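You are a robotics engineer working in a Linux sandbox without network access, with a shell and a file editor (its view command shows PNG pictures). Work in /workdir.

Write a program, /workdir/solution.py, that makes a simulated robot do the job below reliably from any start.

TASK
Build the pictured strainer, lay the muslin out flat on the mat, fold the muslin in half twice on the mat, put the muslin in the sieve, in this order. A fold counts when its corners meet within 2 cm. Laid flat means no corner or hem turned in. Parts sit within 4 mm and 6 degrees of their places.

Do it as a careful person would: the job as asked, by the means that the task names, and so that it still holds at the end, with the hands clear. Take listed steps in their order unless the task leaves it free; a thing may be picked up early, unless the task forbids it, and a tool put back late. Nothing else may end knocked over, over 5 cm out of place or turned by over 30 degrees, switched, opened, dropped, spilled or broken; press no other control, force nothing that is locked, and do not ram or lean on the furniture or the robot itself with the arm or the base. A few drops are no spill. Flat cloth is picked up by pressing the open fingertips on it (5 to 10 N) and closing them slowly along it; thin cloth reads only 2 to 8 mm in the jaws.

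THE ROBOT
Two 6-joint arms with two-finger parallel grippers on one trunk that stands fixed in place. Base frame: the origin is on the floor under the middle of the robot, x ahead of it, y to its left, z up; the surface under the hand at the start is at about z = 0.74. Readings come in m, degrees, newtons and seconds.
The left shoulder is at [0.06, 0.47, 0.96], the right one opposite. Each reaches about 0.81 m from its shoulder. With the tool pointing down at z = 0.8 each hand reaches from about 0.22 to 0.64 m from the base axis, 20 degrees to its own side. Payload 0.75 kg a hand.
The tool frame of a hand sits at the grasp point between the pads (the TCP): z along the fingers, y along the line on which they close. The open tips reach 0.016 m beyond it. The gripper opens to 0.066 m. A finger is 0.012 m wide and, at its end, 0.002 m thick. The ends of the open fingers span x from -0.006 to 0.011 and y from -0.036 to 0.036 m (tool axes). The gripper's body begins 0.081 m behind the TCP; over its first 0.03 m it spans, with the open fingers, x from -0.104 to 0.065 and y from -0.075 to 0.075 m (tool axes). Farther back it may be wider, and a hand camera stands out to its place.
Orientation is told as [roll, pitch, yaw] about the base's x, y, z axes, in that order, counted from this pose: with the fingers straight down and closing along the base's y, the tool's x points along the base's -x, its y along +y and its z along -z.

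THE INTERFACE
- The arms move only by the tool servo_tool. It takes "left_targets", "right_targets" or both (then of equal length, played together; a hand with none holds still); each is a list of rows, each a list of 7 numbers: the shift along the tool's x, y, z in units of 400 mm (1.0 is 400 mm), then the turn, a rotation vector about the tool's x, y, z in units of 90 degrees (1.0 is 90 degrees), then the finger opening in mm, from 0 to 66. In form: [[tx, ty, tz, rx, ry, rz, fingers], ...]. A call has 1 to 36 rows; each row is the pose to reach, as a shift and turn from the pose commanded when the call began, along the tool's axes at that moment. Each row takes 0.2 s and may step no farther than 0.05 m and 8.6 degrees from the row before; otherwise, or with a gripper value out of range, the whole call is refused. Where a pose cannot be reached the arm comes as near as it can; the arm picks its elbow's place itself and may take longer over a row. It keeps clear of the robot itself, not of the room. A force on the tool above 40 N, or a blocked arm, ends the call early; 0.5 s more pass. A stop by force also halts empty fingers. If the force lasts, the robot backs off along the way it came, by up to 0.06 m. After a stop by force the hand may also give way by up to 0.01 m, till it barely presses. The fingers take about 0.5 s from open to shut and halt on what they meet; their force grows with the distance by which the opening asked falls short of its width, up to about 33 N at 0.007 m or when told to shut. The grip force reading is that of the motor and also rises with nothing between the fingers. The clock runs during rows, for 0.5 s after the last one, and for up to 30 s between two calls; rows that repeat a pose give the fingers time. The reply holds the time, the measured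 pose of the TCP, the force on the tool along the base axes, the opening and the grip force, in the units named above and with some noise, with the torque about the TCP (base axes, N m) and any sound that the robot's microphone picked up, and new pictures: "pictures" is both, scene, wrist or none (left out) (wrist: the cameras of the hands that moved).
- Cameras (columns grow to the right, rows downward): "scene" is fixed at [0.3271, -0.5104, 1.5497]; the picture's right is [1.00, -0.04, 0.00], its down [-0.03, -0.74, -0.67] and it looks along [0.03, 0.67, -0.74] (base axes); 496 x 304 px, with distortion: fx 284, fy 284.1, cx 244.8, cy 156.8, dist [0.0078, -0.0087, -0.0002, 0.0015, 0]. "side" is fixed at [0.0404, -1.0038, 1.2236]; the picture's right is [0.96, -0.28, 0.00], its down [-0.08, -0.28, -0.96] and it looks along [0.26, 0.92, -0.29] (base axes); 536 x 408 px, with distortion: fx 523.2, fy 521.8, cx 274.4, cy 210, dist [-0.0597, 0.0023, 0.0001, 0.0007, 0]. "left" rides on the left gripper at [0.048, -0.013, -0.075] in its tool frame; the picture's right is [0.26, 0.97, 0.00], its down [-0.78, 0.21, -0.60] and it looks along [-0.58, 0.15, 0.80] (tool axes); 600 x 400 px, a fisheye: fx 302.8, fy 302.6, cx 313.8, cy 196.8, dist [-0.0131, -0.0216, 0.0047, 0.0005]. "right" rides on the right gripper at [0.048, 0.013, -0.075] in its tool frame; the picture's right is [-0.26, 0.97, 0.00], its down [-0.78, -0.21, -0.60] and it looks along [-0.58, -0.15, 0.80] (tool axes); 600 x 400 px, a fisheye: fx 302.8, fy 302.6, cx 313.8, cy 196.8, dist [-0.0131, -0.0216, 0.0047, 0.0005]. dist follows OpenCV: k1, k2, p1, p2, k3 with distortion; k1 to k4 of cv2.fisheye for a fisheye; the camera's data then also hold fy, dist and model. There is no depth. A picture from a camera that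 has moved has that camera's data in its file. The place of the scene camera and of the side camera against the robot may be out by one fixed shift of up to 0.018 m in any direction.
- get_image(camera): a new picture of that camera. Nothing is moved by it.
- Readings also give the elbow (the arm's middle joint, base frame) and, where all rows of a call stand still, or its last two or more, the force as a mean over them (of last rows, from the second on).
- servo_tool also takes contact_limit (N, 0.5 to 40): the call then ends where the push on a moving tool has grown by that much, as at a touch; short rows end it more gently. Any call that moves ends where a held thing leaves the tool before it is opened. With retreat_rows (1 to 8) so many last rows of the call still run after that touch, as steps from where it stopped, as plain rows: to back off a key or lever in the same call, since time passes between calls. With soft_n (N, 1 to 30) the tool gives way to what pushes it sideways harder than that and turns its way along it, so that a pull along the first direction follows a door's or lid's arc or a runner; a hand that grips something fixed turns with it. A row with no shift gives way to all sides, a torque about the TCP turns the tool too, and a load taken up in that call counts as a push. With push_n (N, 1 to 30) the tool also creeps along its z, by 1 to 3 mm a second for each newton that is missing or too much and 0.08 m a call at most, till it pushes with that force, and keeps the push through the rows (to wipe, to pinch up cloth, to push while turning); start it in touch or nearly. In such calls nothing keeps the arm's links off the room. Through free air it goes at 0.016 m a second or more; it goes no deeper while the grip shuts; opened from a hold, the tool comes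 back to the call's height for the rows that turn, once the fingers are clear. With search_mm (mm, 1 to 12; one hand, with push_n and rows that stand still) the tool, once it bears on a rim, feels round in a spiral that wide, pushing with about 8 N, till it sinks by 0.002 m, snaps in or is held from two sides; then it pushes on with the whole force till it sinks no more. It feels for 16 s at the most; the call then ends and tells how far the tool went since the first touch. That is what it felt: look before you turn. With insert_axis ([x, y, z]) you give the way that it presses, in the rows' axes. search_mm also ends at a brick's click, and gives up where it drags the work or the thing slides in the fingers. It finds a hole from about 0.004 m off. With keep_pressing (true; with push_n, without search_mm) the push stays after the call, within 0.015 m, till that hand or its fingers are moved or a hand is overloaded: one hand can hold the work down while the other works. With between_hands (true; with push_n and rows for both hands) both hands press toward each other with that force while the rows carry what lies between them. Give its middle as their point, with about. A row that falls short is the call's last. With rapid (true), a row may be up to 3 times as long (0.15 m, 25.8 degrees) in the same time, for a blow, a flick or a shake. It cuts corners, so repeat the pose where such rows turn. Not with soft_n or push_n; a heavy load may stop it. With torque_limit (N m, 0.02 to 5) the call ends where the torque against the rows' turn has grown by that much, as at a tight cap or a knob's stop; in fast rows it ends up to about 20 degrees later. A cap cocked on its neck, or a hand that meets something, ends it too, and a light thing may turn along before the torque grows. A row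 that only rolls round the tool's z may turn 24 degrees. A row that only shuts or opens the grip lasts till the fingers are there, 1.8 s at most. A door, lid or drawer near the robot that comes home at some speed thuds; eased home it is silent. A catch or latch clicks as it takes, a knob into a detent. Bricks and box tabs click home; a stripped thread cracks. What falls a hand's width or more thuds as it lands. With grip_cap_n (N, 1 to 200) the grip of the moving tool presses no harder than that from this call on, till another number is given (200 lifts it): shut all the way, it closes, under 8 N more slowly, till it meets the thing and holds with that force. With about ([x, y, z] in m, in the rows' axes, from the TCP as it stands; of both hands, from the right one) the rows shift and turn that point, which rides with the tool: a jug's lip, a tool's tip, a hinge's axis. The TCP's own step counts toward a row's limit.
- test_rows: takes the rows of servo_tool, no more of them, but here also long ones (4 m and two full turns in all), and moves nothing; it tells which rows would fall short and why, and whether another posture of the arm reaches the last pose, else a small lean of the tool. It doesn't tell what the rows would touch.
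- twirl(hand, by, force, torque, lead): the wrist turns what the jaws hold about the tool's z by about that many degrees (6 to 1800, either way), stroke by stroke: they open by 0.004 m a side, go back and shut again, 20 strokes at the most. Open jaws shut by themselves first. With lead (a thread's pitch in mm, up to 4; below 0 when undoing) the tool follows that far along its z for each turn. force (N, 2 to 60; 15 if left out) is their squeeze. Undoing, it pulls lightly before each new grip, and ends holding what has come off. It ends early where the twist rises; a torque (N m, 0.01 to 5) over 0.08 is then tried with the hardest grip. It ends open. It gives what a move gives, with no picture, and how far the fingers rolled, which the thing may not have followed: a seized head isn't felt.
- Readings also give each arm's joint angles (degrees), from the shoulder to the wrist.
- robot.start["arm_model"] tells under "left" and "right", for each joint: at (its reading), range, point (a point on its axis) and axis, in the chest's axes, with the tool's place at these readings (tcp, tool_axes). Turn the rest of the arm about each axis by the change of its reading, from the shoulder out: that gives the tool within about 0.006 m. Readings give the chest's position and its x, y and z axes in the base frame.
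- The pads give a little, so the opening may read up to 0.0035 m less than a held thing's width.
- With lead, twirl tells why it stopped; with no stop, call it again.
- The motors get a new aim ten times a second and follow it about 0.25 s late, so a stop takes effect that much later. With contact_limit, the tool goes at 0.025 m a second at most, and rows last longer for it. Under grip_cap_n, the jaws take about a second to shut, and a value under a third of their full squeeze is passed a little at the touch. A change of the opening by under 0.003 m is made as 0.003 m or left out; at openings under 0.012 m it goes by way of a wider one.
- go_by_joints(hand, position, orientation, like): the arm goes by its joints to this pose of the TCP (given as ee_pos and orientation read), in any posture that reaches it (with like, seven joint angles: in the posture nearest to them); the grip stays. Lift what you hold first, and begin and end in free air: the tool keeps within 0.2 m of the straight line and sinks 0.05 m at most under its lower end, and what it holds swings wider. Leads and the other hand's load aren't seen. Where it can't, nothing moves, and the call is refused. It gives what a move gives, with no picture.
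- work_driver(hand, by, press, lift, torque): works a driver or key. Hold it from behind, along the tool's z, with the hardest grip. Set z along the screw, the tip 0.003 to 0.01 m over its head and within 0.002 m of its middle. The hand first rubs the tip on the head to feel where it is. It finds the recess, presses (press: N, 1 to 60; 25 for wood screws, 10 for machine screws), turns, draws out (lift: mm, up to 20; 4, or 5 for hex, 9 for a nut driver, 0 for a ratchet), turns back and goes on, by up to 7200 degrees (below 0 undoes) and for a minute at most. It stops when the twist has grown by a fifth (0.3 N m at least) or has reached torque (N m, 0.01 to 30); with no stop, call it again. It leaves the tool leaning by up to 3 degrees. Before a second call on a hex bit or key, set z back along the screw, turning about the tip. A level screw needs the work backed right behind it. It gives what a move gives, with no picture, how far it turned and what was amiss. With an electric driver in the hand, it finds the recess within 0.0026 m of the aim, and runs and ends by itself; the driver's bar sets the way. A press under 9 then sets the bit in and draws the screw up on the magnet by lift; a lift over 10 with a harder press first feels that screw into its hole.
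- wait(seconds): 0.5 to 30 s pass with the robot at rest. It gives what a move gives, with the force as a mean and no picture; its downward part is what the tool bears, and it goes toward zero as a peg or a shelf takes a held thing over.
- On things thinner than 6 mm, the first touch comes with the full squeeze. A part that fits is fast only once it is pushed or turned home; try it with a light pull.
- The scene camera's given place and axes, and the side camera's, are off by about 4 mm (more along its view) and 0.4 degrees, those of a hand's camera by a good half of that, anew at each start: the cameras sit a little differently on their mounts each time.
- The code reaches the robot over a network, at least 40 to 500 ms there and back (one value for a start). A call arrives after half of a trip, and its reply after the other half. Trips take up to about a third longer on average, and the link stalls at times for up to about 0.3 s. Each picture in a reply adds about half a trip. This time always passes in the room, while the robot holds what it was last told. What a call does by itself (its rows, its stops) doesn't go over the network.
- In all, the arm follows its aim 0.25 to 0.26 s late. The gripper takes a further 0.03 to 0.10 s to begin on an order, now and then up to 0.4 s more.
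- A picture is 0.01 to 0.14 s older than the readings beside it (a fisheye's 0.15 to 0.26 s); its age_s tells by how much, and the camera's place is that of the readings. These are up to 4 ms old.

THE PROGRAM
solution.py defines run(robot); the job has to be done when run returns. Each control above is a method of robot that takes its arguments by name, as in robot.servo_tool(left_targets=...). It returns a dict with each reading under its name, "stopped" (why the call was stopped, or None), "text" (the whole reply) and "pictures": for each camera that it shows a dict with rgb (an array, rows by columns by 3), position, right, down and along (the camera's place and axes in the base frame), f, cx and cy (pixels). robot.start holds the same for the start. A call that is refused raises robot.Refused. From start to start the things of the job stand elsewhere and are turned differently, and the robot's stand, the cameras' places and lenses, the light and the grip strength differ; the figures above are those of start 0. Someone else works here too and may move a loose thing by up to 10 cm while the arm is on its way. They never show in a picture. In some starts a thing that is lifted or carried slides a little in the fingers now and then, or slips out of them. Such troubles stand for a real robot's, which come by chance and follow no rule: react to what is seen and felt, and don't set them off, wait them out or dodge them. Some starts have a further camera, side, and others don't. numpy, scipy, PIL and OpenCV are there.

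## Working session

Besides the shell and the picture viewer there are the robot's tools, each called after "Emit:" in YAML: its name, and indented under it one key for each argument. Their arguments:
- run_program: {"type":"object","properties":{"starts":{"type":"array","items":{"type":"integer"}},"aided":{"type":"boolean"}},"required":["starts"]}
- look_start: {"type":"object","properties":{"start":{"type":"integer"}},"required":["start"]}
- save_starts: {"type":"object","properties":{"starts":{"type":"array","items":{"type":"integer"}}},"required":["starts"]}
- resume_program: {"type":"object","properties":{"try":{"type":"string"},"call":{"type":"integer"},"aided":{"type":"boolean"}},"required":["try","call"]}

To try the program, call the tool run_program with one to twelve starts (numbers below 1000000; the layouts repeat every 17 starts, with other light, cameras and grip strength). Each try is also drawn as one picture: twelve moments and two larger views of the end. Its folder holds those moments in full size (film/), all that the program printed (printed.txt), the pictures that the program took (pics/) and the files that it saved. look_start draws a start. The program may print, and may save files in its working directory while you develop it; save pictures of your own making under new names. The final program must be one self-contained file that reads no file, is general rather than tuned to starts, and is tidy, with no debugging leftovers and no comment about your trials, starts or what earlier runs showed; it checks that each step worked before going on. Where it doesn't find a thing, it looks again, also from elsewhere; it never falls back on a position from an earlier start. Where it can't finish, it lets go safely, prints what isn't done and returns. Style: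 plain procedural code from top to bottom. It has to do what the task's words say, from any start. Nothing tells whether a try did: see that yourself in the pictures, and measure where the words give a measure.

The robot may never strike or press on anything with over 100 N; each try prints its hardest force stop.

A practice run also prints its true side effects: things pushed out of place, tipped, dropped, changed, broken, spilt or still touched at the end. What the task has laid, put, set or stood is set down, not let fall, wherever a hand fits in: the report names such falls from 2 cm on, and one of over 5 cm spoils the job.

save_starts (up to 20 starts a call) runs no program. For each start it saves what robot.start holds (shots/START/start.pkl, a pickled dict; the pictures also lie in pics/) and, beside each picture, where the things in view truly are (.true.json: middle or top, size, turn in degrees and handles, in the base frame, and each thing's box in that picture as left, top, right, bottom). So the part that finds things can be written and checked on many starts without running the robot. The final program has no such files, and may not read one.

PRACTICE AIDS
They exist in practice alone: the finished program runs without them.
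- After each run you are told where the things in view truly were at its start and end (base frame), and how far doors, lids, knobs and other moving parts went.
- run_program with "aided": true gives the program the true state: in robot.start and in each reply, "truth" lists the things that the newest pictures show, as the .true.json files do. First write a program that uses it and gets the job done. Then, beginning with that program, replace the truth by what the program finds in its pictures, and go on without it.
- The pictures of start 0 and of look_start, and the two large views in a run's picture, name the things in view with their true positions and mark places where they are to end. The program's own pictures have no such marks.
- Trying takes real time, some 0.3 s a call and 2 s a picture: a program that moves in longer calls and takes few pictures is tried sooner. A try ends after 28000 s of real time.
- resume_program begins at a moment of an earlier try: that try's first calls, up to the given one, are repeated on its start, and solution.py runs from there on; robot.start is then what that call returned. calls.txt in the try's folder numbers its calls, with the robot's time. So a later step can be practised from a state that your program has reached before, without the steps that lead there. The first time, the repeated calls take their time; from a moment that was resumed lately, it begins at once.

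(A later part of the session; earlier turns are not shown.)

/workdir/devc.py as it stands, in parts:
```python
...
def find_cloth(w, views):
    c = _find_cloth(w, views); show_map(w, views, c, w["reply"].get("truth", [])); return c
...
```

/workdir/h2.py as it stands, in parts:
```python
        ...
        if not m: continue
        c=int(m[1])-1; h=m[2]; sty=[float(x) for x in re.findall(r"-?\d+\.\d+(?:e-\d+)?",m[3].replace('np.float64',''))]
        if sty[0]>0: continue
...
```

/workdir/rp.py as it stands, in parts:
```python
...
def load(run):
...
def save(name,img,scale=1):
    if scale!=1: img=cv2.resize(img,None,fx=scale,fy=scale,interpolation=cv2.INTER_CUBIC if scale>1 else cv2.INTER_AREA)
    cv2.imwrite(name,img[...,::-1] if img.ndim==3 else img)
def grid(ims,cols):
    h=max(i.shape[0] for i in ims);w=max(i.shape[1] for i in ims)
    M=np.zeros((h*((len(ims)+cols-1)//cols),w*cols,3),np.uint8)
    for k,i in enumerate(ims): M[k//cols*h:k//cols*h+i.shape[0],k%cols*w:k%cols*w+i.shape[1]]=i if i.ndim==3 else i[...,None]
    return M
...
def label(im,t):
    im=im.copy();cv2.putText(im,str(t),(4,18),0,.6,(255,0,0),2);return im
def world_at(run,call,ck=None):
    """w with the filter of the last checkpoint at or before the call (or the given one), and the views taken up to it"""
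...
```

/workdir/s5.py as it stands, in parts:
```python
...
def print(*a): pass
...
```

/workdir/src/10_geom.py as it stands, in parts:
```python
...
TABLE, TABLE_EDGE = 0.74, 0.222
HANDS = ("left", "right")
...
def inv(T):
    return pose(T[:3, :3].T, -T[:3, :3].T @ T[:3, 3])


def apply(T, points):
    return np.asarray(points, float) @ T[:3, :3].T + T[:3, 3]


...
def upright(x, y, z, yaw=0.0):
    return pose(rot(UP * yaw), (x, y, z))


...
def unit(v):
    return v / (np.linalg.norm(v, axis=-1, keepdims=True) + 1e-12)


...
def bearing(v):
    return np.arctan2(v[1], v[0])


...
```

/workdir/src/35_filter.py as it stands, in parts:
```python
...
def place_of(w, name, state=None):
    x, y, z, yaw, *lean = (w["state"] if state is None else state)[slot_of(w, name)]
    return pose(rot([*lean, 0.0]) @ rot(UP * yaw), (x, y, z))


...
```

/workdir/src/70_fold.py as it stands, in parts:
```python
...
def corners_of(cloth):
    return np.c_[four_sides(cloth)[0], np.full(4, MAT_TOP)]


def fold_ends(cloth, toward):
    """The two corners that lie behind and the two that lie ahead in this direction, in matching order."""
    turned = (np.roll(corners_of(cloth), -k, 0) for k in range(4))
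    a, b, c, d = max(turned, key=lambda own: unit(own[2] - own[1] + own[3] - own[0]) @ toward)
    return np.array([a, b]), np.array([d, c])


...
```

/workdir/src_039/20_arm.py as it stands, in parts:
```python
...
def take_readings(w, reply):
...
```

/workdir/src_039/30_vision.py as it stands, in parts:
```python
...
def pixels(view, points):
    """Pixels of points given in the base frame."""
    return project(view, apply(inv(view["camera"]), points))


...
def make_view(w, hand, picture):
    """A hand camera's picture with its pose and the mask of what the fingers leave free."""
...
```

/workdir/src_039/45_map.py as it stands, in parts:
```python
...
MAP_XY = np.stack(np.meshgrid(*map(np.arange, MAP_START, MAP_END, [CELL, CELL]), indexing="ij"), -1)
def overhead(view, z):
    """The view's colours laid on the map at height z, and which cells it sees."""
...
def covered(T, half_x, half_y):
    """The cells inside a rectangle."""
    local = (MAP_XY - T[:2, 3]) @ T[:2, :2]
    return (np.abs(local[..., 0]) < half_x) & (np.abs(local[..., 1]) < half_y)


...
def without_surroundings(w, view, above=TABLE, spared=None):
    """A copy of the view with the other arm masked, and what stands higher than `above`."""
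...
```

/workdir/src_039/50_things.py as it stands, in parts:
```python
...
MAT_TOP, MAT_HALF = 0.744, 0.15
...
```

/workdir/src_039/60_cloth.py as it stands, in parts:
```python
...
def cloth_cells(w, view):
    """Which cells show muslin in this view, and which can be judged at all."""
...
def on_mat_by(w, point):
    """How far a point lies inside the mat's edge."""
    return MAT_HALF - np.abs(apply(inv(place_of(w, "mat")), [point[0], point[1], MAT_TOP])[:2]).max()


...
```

View /workdir/v/m.png

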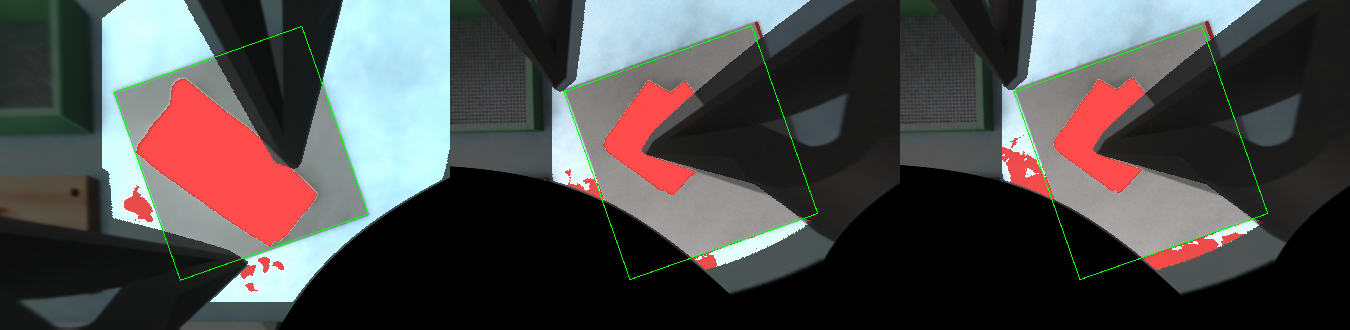

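```bash
cd /workdir; cat > h3.py <<'E'
from rp import *
for d in sorted(glob.glob('runs/040_start*')):
    n=max(int(c[-7:-4]) for c in glob.glob(d+'/ck_*.pkl'))
    w,V,L=world_at(d,n); far,near=[],[]
    for (k,h),v in list(V.items())[::2]:
        colour, seen = overhead(without_surroundings(w, v), MAT_TOP + 0.001)
        off=~covered(place_of(w,'mat'),.155,.155)&seen&(MAP_XY[...,0]>TABLE_EDGE)&(MAP_XY[..., 1] < w["cloth_limit"])
        if off.sum()<200: continue
        red,bl=colour[...,0].astype(float),colour[...,2].astype(float)-colour[...,0]
        blue=np.percentile(bl[off],65); tr=np.median(red[off&(bl>.6*blue)])
        (near if v['camera'][2,3]<1.0 else far).append((int(tr),int(blue)))
    print(d[-2:],'far',sorted(far)[::max(len(far)//3,1)],sorted(far)[-2:],'near',sorted(near))
E
python3 h3.py
```

```text
34 far [(154, 52), (161, 55), (165, 56)] [(168, 57), (173, 50)] near [(155, 53), (156, 54), (158, 53), (160, 55)]
35 far [(128, 33), (143, 33), (146, 34), (156, 36)] [(156, 36), (163, 37)] near []
36 far [(126, 47), (141, 52), (149, 53)] [(156, 56), (157, 65)] near [(142, 52), (144, 50), (150, 54), (151, 53)]
37 far [(143, 65), (152, 69), (162, 73), (179, 74)] [(163, 73), (179, 74)] near []
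39 far [(141, 53), (154, 57), (157, 57), (175, 56)] [(165, 61), (175, 56)] near [(143, 54), (164, 61), (169, 60), (175, 63)]
40 far [(162, 39), (173, 37), (178, 38), (189, 41)] [(189, 41), (205, 43)] near [(149, 39), (153, 40), (155, 38)]
42 far [(163, 67), (179, 66), (188, 66), (197, 59)] [(193, 63), (197, 59)] near [(146, 62), (153, 65), (173, 70)]
43 far [(132, 50), (159, 57), (166, 59)] [(169, 60), (171, 60)] near [(147, 54), (155, 57), (158, 58), (168, 33)]
46 far [(163, 49), (171, 50), (177, 52), (193, 55)] [(191, 55), (193, 55)] near [(177, 53), (183, 56)]
47 far [(137, 34), (170, 38), (173, 39)] [(177, 39), (180, 40)] near [(136, 35), (136, 36), (137, 37), (160, 41)]
48 far [(152, 64), (158, 67), (166, 70), (170, 71)] [(170, 71), (176, 73)] near []
50 far [(139, 52), (145, 54), (155, 57)] [(159, 59), (163, 60)] near [(147, 55), (152, 54), (156, 53), (158, 58)]
```

```bash
cd /workdir; cat > h3.py <<'E'
from rp import *
import re
def views_before(w,L,c):
    V=[];j=c-1
    while j>=0 and L[j][2].get('pictures') and len(V)<6:
        r=L[j][2];take_readings(w,r);V=[make_view(w,h,r['pictures'][h]) for h in HANDS if h in r['pictures']]+V;j-=1
    return V
for d in sorted(glob.glob('runs/040_start*')):
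    T=open(d+'/log.txt').read().split('\n'); L=None
    for i,l in enumerate(T):
        if 'F1 seen' in l and any('F1 pinched' in x for x in T[i-12:i]):
            c=int(l[1:4]); L=L or load(d)[1]; w=pickle.load(open(d+'/ck_%03d.pkl'%c,'rb'))
            cloth=find_cloth(w,views_before(w,L,c)); way=-w['open_side']; closed,hem=fold_ends(cloth,-way)
            o=np.argsort(-hem[:,1]); print(d[-2:],((closed-hem)@way*1e3)[o].round(), 'inside',[round(on_mat_by(w,p)*1e3) for p in [*hem[o],*closed[o]]],l[22:70])
E
python3 h3.py; grep -h "stopped" runs/0{39,40}_start*/log.txt | cut -c13-80 | sort | uniq -c; grep -h "\] lower" runs/040*/log.txt | sed 's/array([^)]*)//g;s/np.float64//g'
```

```text
34 [124. 124.] inside [26, 4, 16, 32]      -4 -11 17 lz  3 |  -15  13 12 lz 18 | lower
36 [137. 134.] inside [11, 33, 45, 12]     -24  14  9 lz  1 |  -31 -17  2 lz  1 | lower
39 [117. 137.] inside [25, 8, 14, 30]     -10   5 13 lz 20 |  -26  -5  2 lz  1 | lower
40 [123. 125.] inside [16, 14, 22, 18]       6 -13  6 lz  1 |  -24   6  1 lz  9 | lower
42 [122. 123.] inside [22, 21, 19, 16]       8   1  5 lz  4 |  -35  11 14 lz  9 | lower
43 [134. 136.] inside [8, 21, 41, 12]     -30   7 14 lz 14 |  -33  -3 11 lz  7 | lower
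46 [135. 129.] inside [21, 3, 16, 33]     -21   6  9 lz 11 |  -25  -0 11 lz  7 | lower
47 [121. 123.] inside [29, 11, 15, 37]       7  -1  7 lz  2 |    1  -3  1 lz  1 | lower
48 [109. 131.] inside [35, 11, 10, 51]      17 -35  1 lz  6 |  -12  27  7 lz  6 | lower
50 [123. 119.] inside [12, 26, 28, 17]       4  -7 14 lz  1 |  -10  20  9 lz  1 | lower
      1 stopped: stopped in row 10 (right hand): the force on the tool passe
      1 stopped: stopped in row 4 (left hand): the held thing left the tool;
      2 stopped: stopped in row 4 (right hand): the held thing left the tool
      1 stopped: stopped in row 5 (left hand): the force on the tool passed 
      1 stopped: stopped in row 5 (left hand): the held thing left the tool;
      5 stopped: stopped in row 5 (right hand): the held thing left the tool
      1 stopped: stopped in row 7 (left hand): the force on the tool passed 
      4 stopped: stopped in row 7 (left hand): the held thing left the tool;
      1 stopped: stopped in row 7 (right hand): the held thing left the tool
[ 99 286.3] F0 upper z [12.  4.] lower z [1. 1.] hems 0.241 0.238
[112 332.8] lower 0.2332 [(, (4.5)), (, (4.1))]
[165 458.6] F0 upper z [11.  1.] lower z [12.  8.] hems 0.23 0.236
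[180 512.8] lower 0.2308 [(, (2.1)), (, (3.5))]
[ 56 158.8] F0 upper z [1. 1.] lower z [1. 6.] hems 0.235 0.24
[ 72 214.1] lower 0.2309 [(, (0.7)), (, (3.3))]
[ 95 258.9] F0 upper z [5. 1.] lower z [2. 1.] hems 0.238 0.243
[112 308.9] lower 0.2381 [(, (5.2)), (, (1.8))]
[109 347.7] F0 upper z [ 2. 12.] lower z [1. 1.] hems 0.236 0.234
[122 398.1] lower 0.2319 [(, (2.1)), (, (1.6))]
[111 319.8] F0 upper z [9. 9.] lower z [2. 3.] hems 0.24 0.241
[124 371.8] lower 0.232 [(, (5.8)), (, (2.1))]
[164 487.7] F0 upper z [4. 8.] lower z [1. 1.] hems 0.243 0.233
[177 535.2] lower 0.2309 [(, (1.7)), (, (2.9))]
[ 40 116.1] F0 upper z [4. 0.] lower z [1. 1.] hems 0.238 0.239
[ 54 169.2] lower 0.2412 [(, (0.6)), (, (1.8))]
[169 507.6] F0 upper z [3. 2.] lower z [6. 1.] hems 0.207 0.232
[180 512.2] F0 upper z [11.  8.] lower z [ 1. 10.] hems 0.239 0.192
[193 562.6] lower 0.2242 [(, (3.2)), (, (3.7))]
```

```bash
cd /workdir; cat > h4.py <<'E'
from rp import *
import re
ims=[]
for d in sorted(glob.glob('runs/039_start*')+glob.glob('runs/040_start*')):
    T=open(d+'/log.txt').read().split('\n')
    for i,l in enumerate(T):
        if 'zone' in l and any('] carry' in x for x in T[max(i-22,0):i]):
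            c=int(l[1:4]); ck=max(int(f[-7:-4]) for f in glob.glob(d+'/ck_*.pkl') if int(f[-7:-4])<=c)
            w,V,L=world_at(d,c-1); v=V[c-1,'left']
            Vs=[v for (k,h),v in V.items() if ck-2<k<=ck-1]
            cloth=find_cloth(w,Vs); C=corners_of(cloth)
            t=[t for t in L[ck-1][2]['truth'] if t['name']=='muslin'][0]; m=np.median(t['own_corners'],0)
            corner=min(C,key=lambda p:np.linalg.norm(p-m)); inw=unit(C.mean(0)-corner)
            cl,s=cloth_cells(w,v); out=[]
            for mid,half in((.014,.009),(.03,.009),(.045,.009),(.06,.009)):
                z=s&covered(upright(*(corner+mid*inw),bearing(inw)),half,.02); out.append('%3d/%3d'%((cl&z).sum(),z.sum()))
            t=[t for t in L[c-1][2]['truth'] if t['name']=='muslin'][0]
            print(d[5:],out,np.sort(np.array(t['own_corners'])[:,2]*1e3-744).round())
E
python3 h4.py; cat src/52_find.py | sed -n '/^def view_of/,/^def learn/p;/^def recheck/,$p'
```

```text
040_start34 ['  0/322', '  0/317', ' 87/320', '144/321'] [73. 83. 89. 93.]
040_start36 ['  0/318', '  0/323', ' 23/319', '177/319'] [ 77.  88.  95. 101.]
040_start39 ['  0/324', '  0/317', '  0/316', '125/320'] [66. 75. 81. 84.]
040_start40 [' 54/319', '223/320', '312/318', '269/315'] [ 1.  6. 81. 92.]
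040_start42 ['  0/321', '  0/318', ' 52/316', '250/283'] [76. 83. 85. 85.]
040_start43 ['  0/319', '  0/320', ' 19/321', '150/309'] [75. 77. 80. 81.]
040_start50 ['118/321', '312/320', '306/317', '174/321'] [ 3. 76. 77. 81.]
040_start50 ['  0/312', '  0/312', '  0/311', '148/304'] [ 76.  76.  91. 100.]
def view_of(w, target, turn, distance=0.32, ahead=0.62, hand="left"):
    """Take a view of the target from the nearest of these turns that the arm can do."""
    for own in sorted(np.arange(-2.4, 2.5, 0.3), key=lambda own: abs(own - turn)):
        T = watch_pose(w, hand, target, own, distance, ahead=ahead)
        if T is not None:
            return watch(w, {hand: T})[0]
    return look(w, hand)


def learn_from_landmarks(w, view):
def recheck(w, name, distance=0.32):
    """Make sure that a thing is still where it was, or find it again."""
    for turn in (0.6, -0.6):
        view = view_of(w, place_of(w, name)[:3, 3], turn, distance)
        loosen(w, name, 0.003, 0.015)
        if spot(w, view, name, share=0.55):
            return
    find_again(w, name)
```

```bash
cd /workdir; cat > h5.py <<'E'
from rp import *
ims=[]
for d in ['040_start%d'%k for k in (34,36,39,40,42,43,50)]+['039_start%d'%k for k in (18,23,26,27,28)]:
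    d='runs/'+d; s,L=load(d); w,V,L=world_at(d,len(L)-1); v=V[max(V)]
    sv=w['true_sieve']; S=upright(*sv['centre'][:2],sv['centre'][2]-.009,np.radians(sv['yaw']))
    g=np.stack(np.meshgrid(np.linspace(.12,-.12,240),np.linspace(.12,-.12,240),indexing='ij'),-1); P=apply(S,np.dstack([g,np.zeros((240,240))]))
    uv=pixels(v,P.reshape(-1,3)).reshape(240,240,2).astype(np.float32); im=cv2.remap(v['rgb'],uv[...,0],uv[...,1],cv2.INTER_LINEAR)
    for t in v['truth']:
        if t['name']=='muslin':
            for p in t['own_corners']:
                q=apply(inv(S),p); cv2.drawMarker(im,(int(120-q[1]*1e3),int(120-q[0]*1e3)),(255,0,255),cv2.MARKER_TILTED_CROSS,7)
    ims.append(label(im,d[5:8]+d[-2:]+' %.2f'%sv['centre'][2]))
save('v/m.png',grid(ims,6))
E
python3 h5.py; sed -n '/^def sieve_shape/,/^def tints/p' src/50_things.py
```

```text
def sieve_shape(eye):
    inner = rectangle(0.079, 0.079, 0, GREENER)
    return np.vstack([silhouette(rectangle(0.088, 0.088, 0, -GREENER), 0.034, eye), inner[facing(inner, eye)]])


def described(shape, half, top, above, below, period, tint, leeway, rim=1.0):
    """A thing's outline and half sizes, where its frame lies at the start, how far it reaches above and below that,
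    after what turn it looks the same (0 if round), its tint with the leeway, and how wide a rim shows that tint."""
    return {"shape": shape, "half": half, "top": top, "above": above, "below": below, "period": period,
            "tint": np.array(tint), "leeway": np.array(leeway), "rim": rim}


THINGS = {
    "mat": described(mat_shape, (MAT_HALF, MAT_HALF), MAT_TOP, 0, 0.004, np.pi / 2, (0.19, -0.08, -0.55), (0.14, 0.12, 0.4)),
    "base": described(base_shape, (0.122, 0.085), 0.756, 0, 0.016, np.pi, (0.46, -0.3, -0.22), (0.17, 0.16, 0.45)),
    "dish": described(dish_shape, (0.039, 0.039), 0.772, 0, 0.024, 0, (0.38, -1.05, 0.0), (0.25, 0.5, 0.7)),
    "can": described(can_shape, (0.028, 0.028), 0.8, 0, 0.052, 0, (0.21, -0.12, -0.1), (0.11, 0.11, 0.7)),
    "hopper": described(hopper_shape, (0.12, 0.096), 0.808, 0.008, 0.056, np.pi, (0.21, -0.11, 0.15), (0.11, 0.11, 0.5)),
    "sieve": described(sieve_shape, (0.088, 0.088), 0.774, 0, 0.034, np.pi / 2, (-0.23, -0.38, -0.3), (0.25, 0.25, 0.9), 0.009),
    **dict.fromkeys(POSTS, described(post_shape, (0.009, 0.009), 0.86, 0.011, 0.111, 0, (0.38, -0.45, -0.1), (0.2, 0.3, 0.7)))}


def tints(colour):
```

View /workdir/v/m.png

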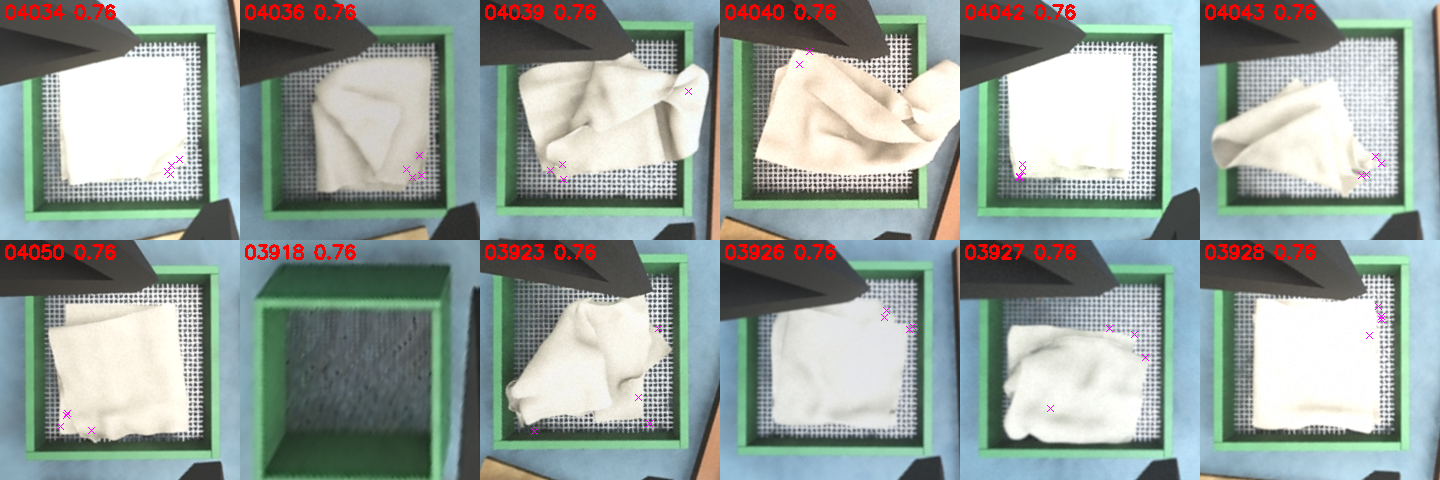

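```bash
cd /workdir; cat src/55_build.py | sed -n '60,300p'; sed -n '/^def note_block/,/^def view_of/p;/^def survey/,/^def recheck/p' src/52_find.py; cat ed.py; cat fake5.py | head -80
```

```text
    return min(options, key=lambda option: option[0])[1:]


def last_view(w):
    pictures = w["reply"]["pictures"]
    return make_view(w, "left", pictures["left"]) if "left" in pictures else look(w, "left")


def take(w, name, grip):
    """Grip a part; give its pose in the tool's frame, or None if it was not there."""
    over = raised(place_of(w, name) @ grip, 0.03 + max(THINGS[name]["above"] - tip_of(grip)[2] - 0.015, 0))
    start = tool(w, "left")
    height = max(start[2, 3], over[2, 3] + 0.03)
    travel(w, {"left": within_reach(w["left"], raised(over, min(height - over[2, 3], 0.06)))}, {"left": [over]},
           grip=GRIPS[name]["open"], learn=True, pictures="wrist")
    loosen(w, name, 0.001, 0.005)
    if not spot(w, last_view(w), name, share=0.48):
        return None
    w["blocks"].pop(name)
    goal = place_of(w, name) @ grip
    move(w, "left", raised(goal, over[2, 3] - goal[2, 3] - 0.012), goal, step=0.012, learn=True)
    settle(w, "left", goal, 0.0012, TIP, 2)
    print("at grasp", miss_of(w, "left", goal, TIP) * 1e3, w["left"]["force"])  # DEV
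    held = inv(tool(w, "left")) @ place_of(w, name)
    if np.linalg.norm(miss_of(w, "left", goal, TIP)) < 0.005:
        set_grips(w, ["left"], 0.0)
        print("gripped", w["left"]["opening"], w["reply"]["left_grasp_force"])  # DEV
        if holds(w, name):
            return held
    release(w, name)
    note_block(w, name)
    return None


def holds(w, name):
    """Whether the opening is what the part's wall or shaft gives."""
    width = GRIPS[name]["width"]
    return max(width - 0.0045, 0.0002) < w["left"]["opening"] < width + 0.004


def release(w, name):
    """Open the fingers and lift them clear."""
    T = tool(w, "left")
    set_grips(w, ["left"], min(GRIPS[name]["open"], 1000 * w["left"]["opening"] + 16))
    for _ in range(3):
        if move(w, "left", raised(T, 0.03), within_reach(w["left"], raised(T, 0.06)), step=0.02):
            break
    regain_aims(w, ["left"])


def pose_in_hand(w, view, name, gripped):
    """Fit the held part's pose in the tool's frame, trying slides and tilts if it is not as it was gripped."""
    shape, to_camera, options = THINGS[name]["shape"], inv(mount(w, "left")), [(0.0, gripped)]
    for slip in SLIPS:
        held = pose(p=TIP / 2) @ from6(slip) @ pose(p=-TIP / 2) @ gripped
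        doubt = motions(held) @ HELD_DOUBT @ motions(held).T
        fit = fit_outline(view, to_camera @ held, shape, doubt, reaches_for(view, to_camera @ held, doubt, shape))
        if fit["share"] > (0.7 if slip.any() else 0.45) and fit["hits"] > 15:
            options.append((fit["share"] * fit["hits"] / (1.4 if slip.any() else 1.0), inv(to_camera) @ fit["pose"]))
        if not slip.any(): first = fit  # DEV
        if fit["share"] > (0.9 if slip.any() else 0.75):
            break
    print("in hand", name, first["hits"], round(first["share"], 2), round(max(o[0] for o in options), 1), (to6(max(options, key=lambda option: option[0])[1] @ inv(gripped)) * [1e3, 1e3, 1e3, 57.3, 57.3, 57.3]).round(1), w["left"]["opening"])  # DEV
    return max(options, key=lambda option: option[0])[1]


def footprint(name, place, step=0.01):
    return apply(place, rectangle(*THINGS[name]["half"], 0, ANY, step)[:, :3])


def way_over(w, name, start, seat):
    """The part's poses that lift it clear of the others and bring it over its seat."""
    thing = THINGS[name]
    lifted = raised(start, (0.07 if name == "hopper" else 0.025) + max(thing["half"]) * np.sin(tilt_of(start)))
    taller = [block for block in w["blocks"].values() if block[0][2, 3] > lifted[2, 3] - thing["below"]]
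    asides = [shifted(levelled(lifted), 0.02 * (k > 0) * heading(k * np.pi / 4)) for k in range(9)]
    aside = max(asides, key=lambda T: min([0.02] + [beyond_block(block, footprint(name, T)).min() for block in taller]))
    swept = np.vstack([footprint(name, between(aside, seat, share)) for share in np.linspace(0, 1, 25)])
    tops = [block[0][2, 3] for block in w["blocks"].values() if beyond_block(block, swept).min() < 0.02]
    height = max(max(tops + [TABLE]) + 0.016 + thing["below"], lifted[2, 3], seat[2, 3] + 0.025)
    return [lifted, raised(aside, min(0.01, height - aside[2, 3])), *(raised(T, height - T[2, 3]) for T in (aside, seat))]


def hide_held(w, view, name, held):
    thing = THINGS[name]
    half_x, half_y = thing["half"]
    plan = np.array([[x, y, 0] for x in (-half_x, half_x) for y in (-half_y, half_y)])
    plan = plan if thing["period"] else circle([0, 0, 0], 1.05 * half_x, ANY, 10)[:, :3]
    lowest = plan * (0.1 if name == "hopper" else 1) - UP * thing["below"]
    hide(view, apply(inv(mount(w, "left")) @ held, np.vstack([plan + UP * thing["above"], lowest])))


def aim_afresh(w, job, gripped):
    """From the last picture, measure the part in the hand and what it goes on; give the part's pose in the tool's frame."""
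    view = last_view(w)
    held = pose_in_hand(w, view, job["part"], gripped)
    hide_held(w, view, job["part"], held)
    loosen(w, job["on"], 0.001, 0.003)
    job["seen"] = bool(spot(w, view, job["on"], share=0.55, hits=20)) or job["seen"]
    return held


def lower_in(w, job, goal, foot):
    """Lower the part from just above its seat until it rests; tell whether it sank in."""
    entry = raised(goal, job["depth"] + 0.005)
    move(w, "left", entry, step=0.006, learn=True)
    settle(w, "left", entry, 0.0006, foot)
    print("at entry", miss_of(w, "left", entry, foot) * 1e3, w["left"]["force"])  # DEV
    free = w["left"]["force"][2]
    for height in (job["depth"] / 2 - 0.001, -0.002) if job["depth"] else (-0.001,):
        move(w, "left", raised(goal, height), step=0.003)
        print("lowered", round(height * 1e3), miss_of(w, "left", goal, foot) * 1e3, w["left"]["force"])  # DEV
        if height > 0 and (w["left"]["force"][2] > free + 5 or miss_of(w, "left", goal, foot)[2] > height + 0.0035):
            return False
    return miss_of(w, "left", goal, foot)[2] < max(job["depth"] / 2, 0.004)


def move_holding(w, name, *goals, **options):
    """Move the held part; tell whether it is still in the hand."""
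    for _ in range(3):
        if move(w, "left", *goals, **options) or not holds(w, name):
            break
        regain_aims(w, ["left"])
        goals = goals[-2:]
    return holds(w, name)


def put_back(w, name, route):
    """Take the held part back along its route, and set it down where it came from."""
    regain_aims(w, ["left"])
    if move_holding(w, name, *route[:0:-1], step=0.025) and move_holding(w, name, raised(route[0], 0.001), step=0.005):
        release(w, name)
        note_block(w, name)


def bring(w, job, gripped, turn):
    """Carry the held part to its seat and set it down; tell whether it was let go there."""
    name, origin = job["part"], tool(w, "left")
    route = [within_reach(w["left"], T @ inv(gripped)) for T in way_over(w, name, origin @ gripped, seat_of(w, job, turn))]
    if not (move_holding(w, name, route[0], step=0.01) and move_holding(w, name, *route[1:], step=0.03, pictures="wrist")):
        return False
    part_state(w, name, "over", gripped)  # DEV
    job["seen"] = bool(THINGS[name]["period"])
    held = aim_afresh(w, job, gripped)
    part_state(w, name, "measured", held)  # DEV
    for attempt in range(6):
        near = raised(seat_of(w, job, turn) @ inv(held), job["depth"] + 0.011)
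        if not move_holding(w, name, near, step=0.015, learn=True, pictures="wrist"):
            return False
        held = aim_afresh(w, job, gripped)
        part_state(w, name, "near", held)  # DEV
        goal = shifted(seat_of(w, job, turn) @ inv(held), 0.0015 * (attempt > 1) * heading(1.6 * attempt))
        if not job["seen"]:
            break
        if (lower_in(w, job, goal, apply(held, [0, 0, -0.1 if name in POSTS else 0])) or not job["depth"]) and holds(w, name):
            assume(w, name, upright(*(tool(w, "left") @ held)[:3, 3], yaw_of(seat_of(w, job, turn))), 0.002, 0.003, 0.02, 0.03)
            release(w, name)
            return True
        regain_aims(w, ["left"])
    if holds(w, name):
        put_back(w, name, [origin @ gripped @ inv(held), *route])
        recheck(w, job["on"])
    return False


def sits(w, job):
    """Whether a picture shows the part in its seat."""
    name, thing = job["part"], THINGS[job["part"]]
    note_block(w, name)
    middle = place_of(w, "base")[:3, 3] + UP * (place_of(w, name)[2, 3] - THINGS["base"]["top"] - 0.02)
    turn = split_turn(w["left"], tool(w, "left"))[2] - outward(w, "left", middle)
    seen = False
    for own in ([turn] if thing["period"] else [None, turn]) + [turn - np.sign(turn) * 1.2]:
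        view = look(w, "left") if own is None else view_of(w, middle, own, 0.3 if thing["period"] else 0.24, 0.5)
        loosen(w, job["on"], 0.001, 0.003)
        spot(w, view, job["on"], share=0.55)
        if spot(w, view, name, share=0.55):
            seen, off = True, inv(seat_of(w, job, 0.0)) @ place_of(w, name)
            print("off seat", name, off[:3, 3] * 1e3, np.degrees([wrap(yaw_of(off), thing["period"] or 7), tilt_of(off)]))  # DEV
            part_state(w, name, "set")  # DEV
            if (np.linalg.norm(off[:2, 3]) < 0.0032 and abs(off[2, 3]) < 0.003 and tilt_of(off) < (0.03 if thing["period"] else 0.07)
                    and (not thing["period"] or abs(wrap(yaw_of(off), thing["period"])) < 0.07)):
                return True
    if not seen:
        find_again(w, name)
    return False


def fit_part(w, job):
    """Pick a part up, set it in its seat and check it, several times if need be."""
    name = job["part"]
    for _ in range(5):
        w["blocks"].pop(name, None)
        grip, turn = choose_grasp(w, job)
        note_block(w, name)
        print("PART", name, np.degrees(turn).round(), np.degrees(split_turn(w["left"], place_of(w, name) @ grip)).round(), grip[:3, 3])  # DEV
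        gripped = take(w, name, grip)
        if gripped is not None and bring(w, job, gripped, turn):
            if sits(w, job):
                return
            continue
        if name not in w["blocks"]:
            assume(w, name, upright(*(tool(w, "left") @ gripped)[:2, 3], THINGS[name]["below"] + TABLE + 0.006))
        regain_aims(w, ["left"])
        rise(w, ["left"], 0.04)
        find_again(w, name)
    raise GiveUp("the %s does not sit in its place" % name)


def build_strainer(w):
    """Fit the parts in the leaflet's order; a job tells the part, what it goes on and where, and how deep it sinks in."""
    fit_part(w, {"part": "dish", "on": "base", "at": (0, 0, 0.012), "depth": 0.012})
    dish = apply(inv(place_of(w, "base")), place_of(w, "dish")[:3, 3])
    fit_part(w, {"part": "can", "on": "base", "at": (dish[0] / 2, dish[1] / 2, 0.044), "depth": 0.0})
    posts = sorted(POSTS, key=lambda name: place_of(w, name)[0, 3])
    holes = sorted(HOLES, key=lambda hole: apply(place_of(w, "base"), hole)[:2] @ [1.0, 0.1])
    for name, hole in zip(posts, holes):
        fit_part(w, {"part": name, "on": "base", "at": hole + UP * 0.1, "depth": 0.011})
    fit_part(w, {"part": "hopper", "on": "base", "at": (0, 0, 0.104), "depth": 0.011})
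    fit_part(w, {"part": "sieve", "on": "hopper", "at": (0, 0, 0.034), "depth": 0.008})
def note_block(w, name, margin=0.0):
    thing, place = THINGS[name], place_of(w, name)
    if name != "mat":
        top = raised(levelled(place), thing["above"] + max(thing["half"]) * np.sin(tilt_of(place)))
        w["blocks"][name] = (top, *np.add(thing["half"], margin))


def beyond_block(block, points):
    """How far points lie outside a block, seen from above."""
    top, half_x, half_y = block
    return np.linalg.norm(np.maximum(np.abs(apply(inv(top), points)[..., :2]) - [half_x, half_y], 0), axis=-1)


def spot(w, view, name, seen_at=None, **limits):
    """Look for a thing where it is expected in the view; give the fit if it was there."""
    thing = THINGS[name]
    clear = without_surroundings(w, view, place_of(w, name)[2, 3] + thing["above"] + 0.003, name)
    fit = observe(w, clear, name, thing["shape"], seen_at, **limits)
    view["camera"] = clear["camera"]
    if fit:
        note_block(w, name)
    return fit


def view_of(w, target, turn, distance=0.32, ahead=0.62, hand="left"):
def survey(w):
    """Look over the table until the arm is calibrated and every rigid thing is found."""
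    w["blocks"]["unknown"], w["found"], views = (upright(0.6, 0.4, 0.88), 0.4, 0.6), set(), []
    travel(w, {"right": park(w, "right")})
    for (x, y), turn in SURVEY + FARTHER:
        views.append(view_of(w, [x, y, 0.78], turn))
        unknown = w["blocks"].pop("unknown")
        learn_from_landmarks(w, views[-1])
        if len(views) >= len(SURVEY):
            for name in (name for name in THINGS if name not in w["found"]):
                locate(w, name, views, THINGS[name]["top"])
            if len(w["found"]) == len(THINGS):
                w["blocks"]["stand"] = (raised(place_of(w, "hopper"), -0.004), 0.11, 0.095)
                return
        w["blocks"]["unknown"] = unknown
    raise GiveUp("cannot find: " + ", ".join(sorted(set(THINGS) - w["found"])))


def find_again(w, name):
    """Find a thing that is not where it was: look round its last place first, then all over the table."""
    last, views = place_of(w, name)[:3, 3], []
    doubts = (0.0004, 0.0) if name in ("base", "mat") else (0.008, 0.05 if name in POSTS else 0.15)
    nearby = [((last + 0.06 * heading(2.1 * k))[:2], turn) for k, turn in enumerate((0.7, -0.7, 1.8))]
    for (x, y), turn in nearby + SURVEY + FARTHER:
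        note_block(w, name, 0.08)
        views.append(view_of(w, [x, y, last[2] - THINGS[name]["below"] / 2], turn))
        if len(views) > 1 and locate(w, name, views[-4:], last[2], *doubts):
            return
    raise GiveUp("cannot find the %s again" % name)


def recheck(w, name, distance=0.32):
def sub(path, a, b, n=1):
    path='/workdir/src/'+path if '/' not in path and path[0].isdigit() else path
    s=open(path).read(); assert s.count(a)>=1, (path,a); open(path,'w').write(s.replace(a,b) if n==0 else s.replace(a,b,n))
def swap(path, name, text):
    """replace a top-level function"""
    import re
    path='/workdir/src/'+path if '/' not in path and path[0].isdigit() else path
    s=open(path).read(); m=re.search(r'^def %s\(.*?(?=\n\n\n|\n*\Z)'%name,s,re.S|re.M); assert m,name
    open(path,'w').write(s[:m.start()]+text.strip('\n')+s[m.end():])
"""whole cloth job on the stand-in: fake5.py K..."""
import fake,sys,os,numpy as np
from fake import *
def rect(c,a,hx,hy): return (apply(upright(*c[:2],0,a),[[-hx,-hy,0],[hx,-hy,0],[hx,hy,0],[-hx,hy,0]])[:,:2])
def hook(name,fn):
    if name not in G: return
    f=G[name]
    def g(w,*a,**k):
        r=f(w,*a,**k);fn(w,r,*a);return r
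    G[name]=g
S={}
def setp(w,p): F=S['F'];F.polys=[np.array(p)-F.T['mat'][0]['centre'][:2]];F.n=1
M=lambda w:place_of(w,'mat')[:2,3]
hook('draw_out',lambda w,r,*a:setp(w,np.array(POLY[2])+M(w)))
hook('spread_out',lambda w,r,*a:setp(w,rect(lay_frame(w)[:2,3],yaw_of(lay_frame(w)),.121,.121)))
def released(w,r,*a):
    n=w.get('_n',0)
    if n==1:
        c=np.mean(w['held_at'],0)+.02*-w['open_side'];o=w['open_side'];p=np.cross(UP,o)*.121
        S['P']=np.array([c+p,c-p,c-p+.131*o,c+p+.131*o]);setp(w,S['P'][:,:2])
    if n==2:
        c=w['_goal'];y=w['_way'];o=w['open_side'];P=np.array([c+.009*y,c+.009*y-.122*o,c-.115*y-.122*o,c-.115*y])[:,:2]
        S['P']=None;setp(w,P if cross2(P[1]-P[0],P[2]-P[1])>0 else P[::-1])
hook('let_go',released)
def dragged(w,r,drags):
    if w['_n']==1 and drags:
        d=np.mean([v[1] for v in drags.values()],0)@w['open_side'];S['P'][:2]+=d/2*w['open_side'];S['P'][2:]+=(d-.02*(d>.03))*w['open_side'];setp(w,S['P'][:,:2])
hook('drag_top',dragged)
def spread(w,r,*a):
    setp(w,rect(lay_frame(w)[:2,3],yaw_of(lay_frame(w)),.121,.121))
    if os.environ.get('FAR'): w['held_at']=[lay_frame(w)[:3,3]+[.1,0,0]]
    else: w['held_at']=[lay_frame(w)[:3,3]-[.1,0,0]]
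hook('spread_out',spread)
G['layer_left']=lambda *a:False
class F3(Fake):
    def servo_tool(s,**k):
        n=s.n;r=Fake.servo_tool(s,**k);s.n=n;return r
os.makedirs('/tmp/fk',exist_ok=True);os.chdir('/tmp/fk')
for k in map(int,sys.argv[1:]):
    G['_LOG'].clear();G['_OUT'].clear();G['_NOW']['t']=0;print('start',k);S['F']=F3(k,POLY);G['run'](S['F'])
    print('\n'.join(l[:230] for l in G['_OUT'] if any(t in l for t in os.environ.get('SHOW','] turn ,FOLD,TIGHT,strokes,SIEVE,SIDE,overhang,] carry,rror').split(','))))
```

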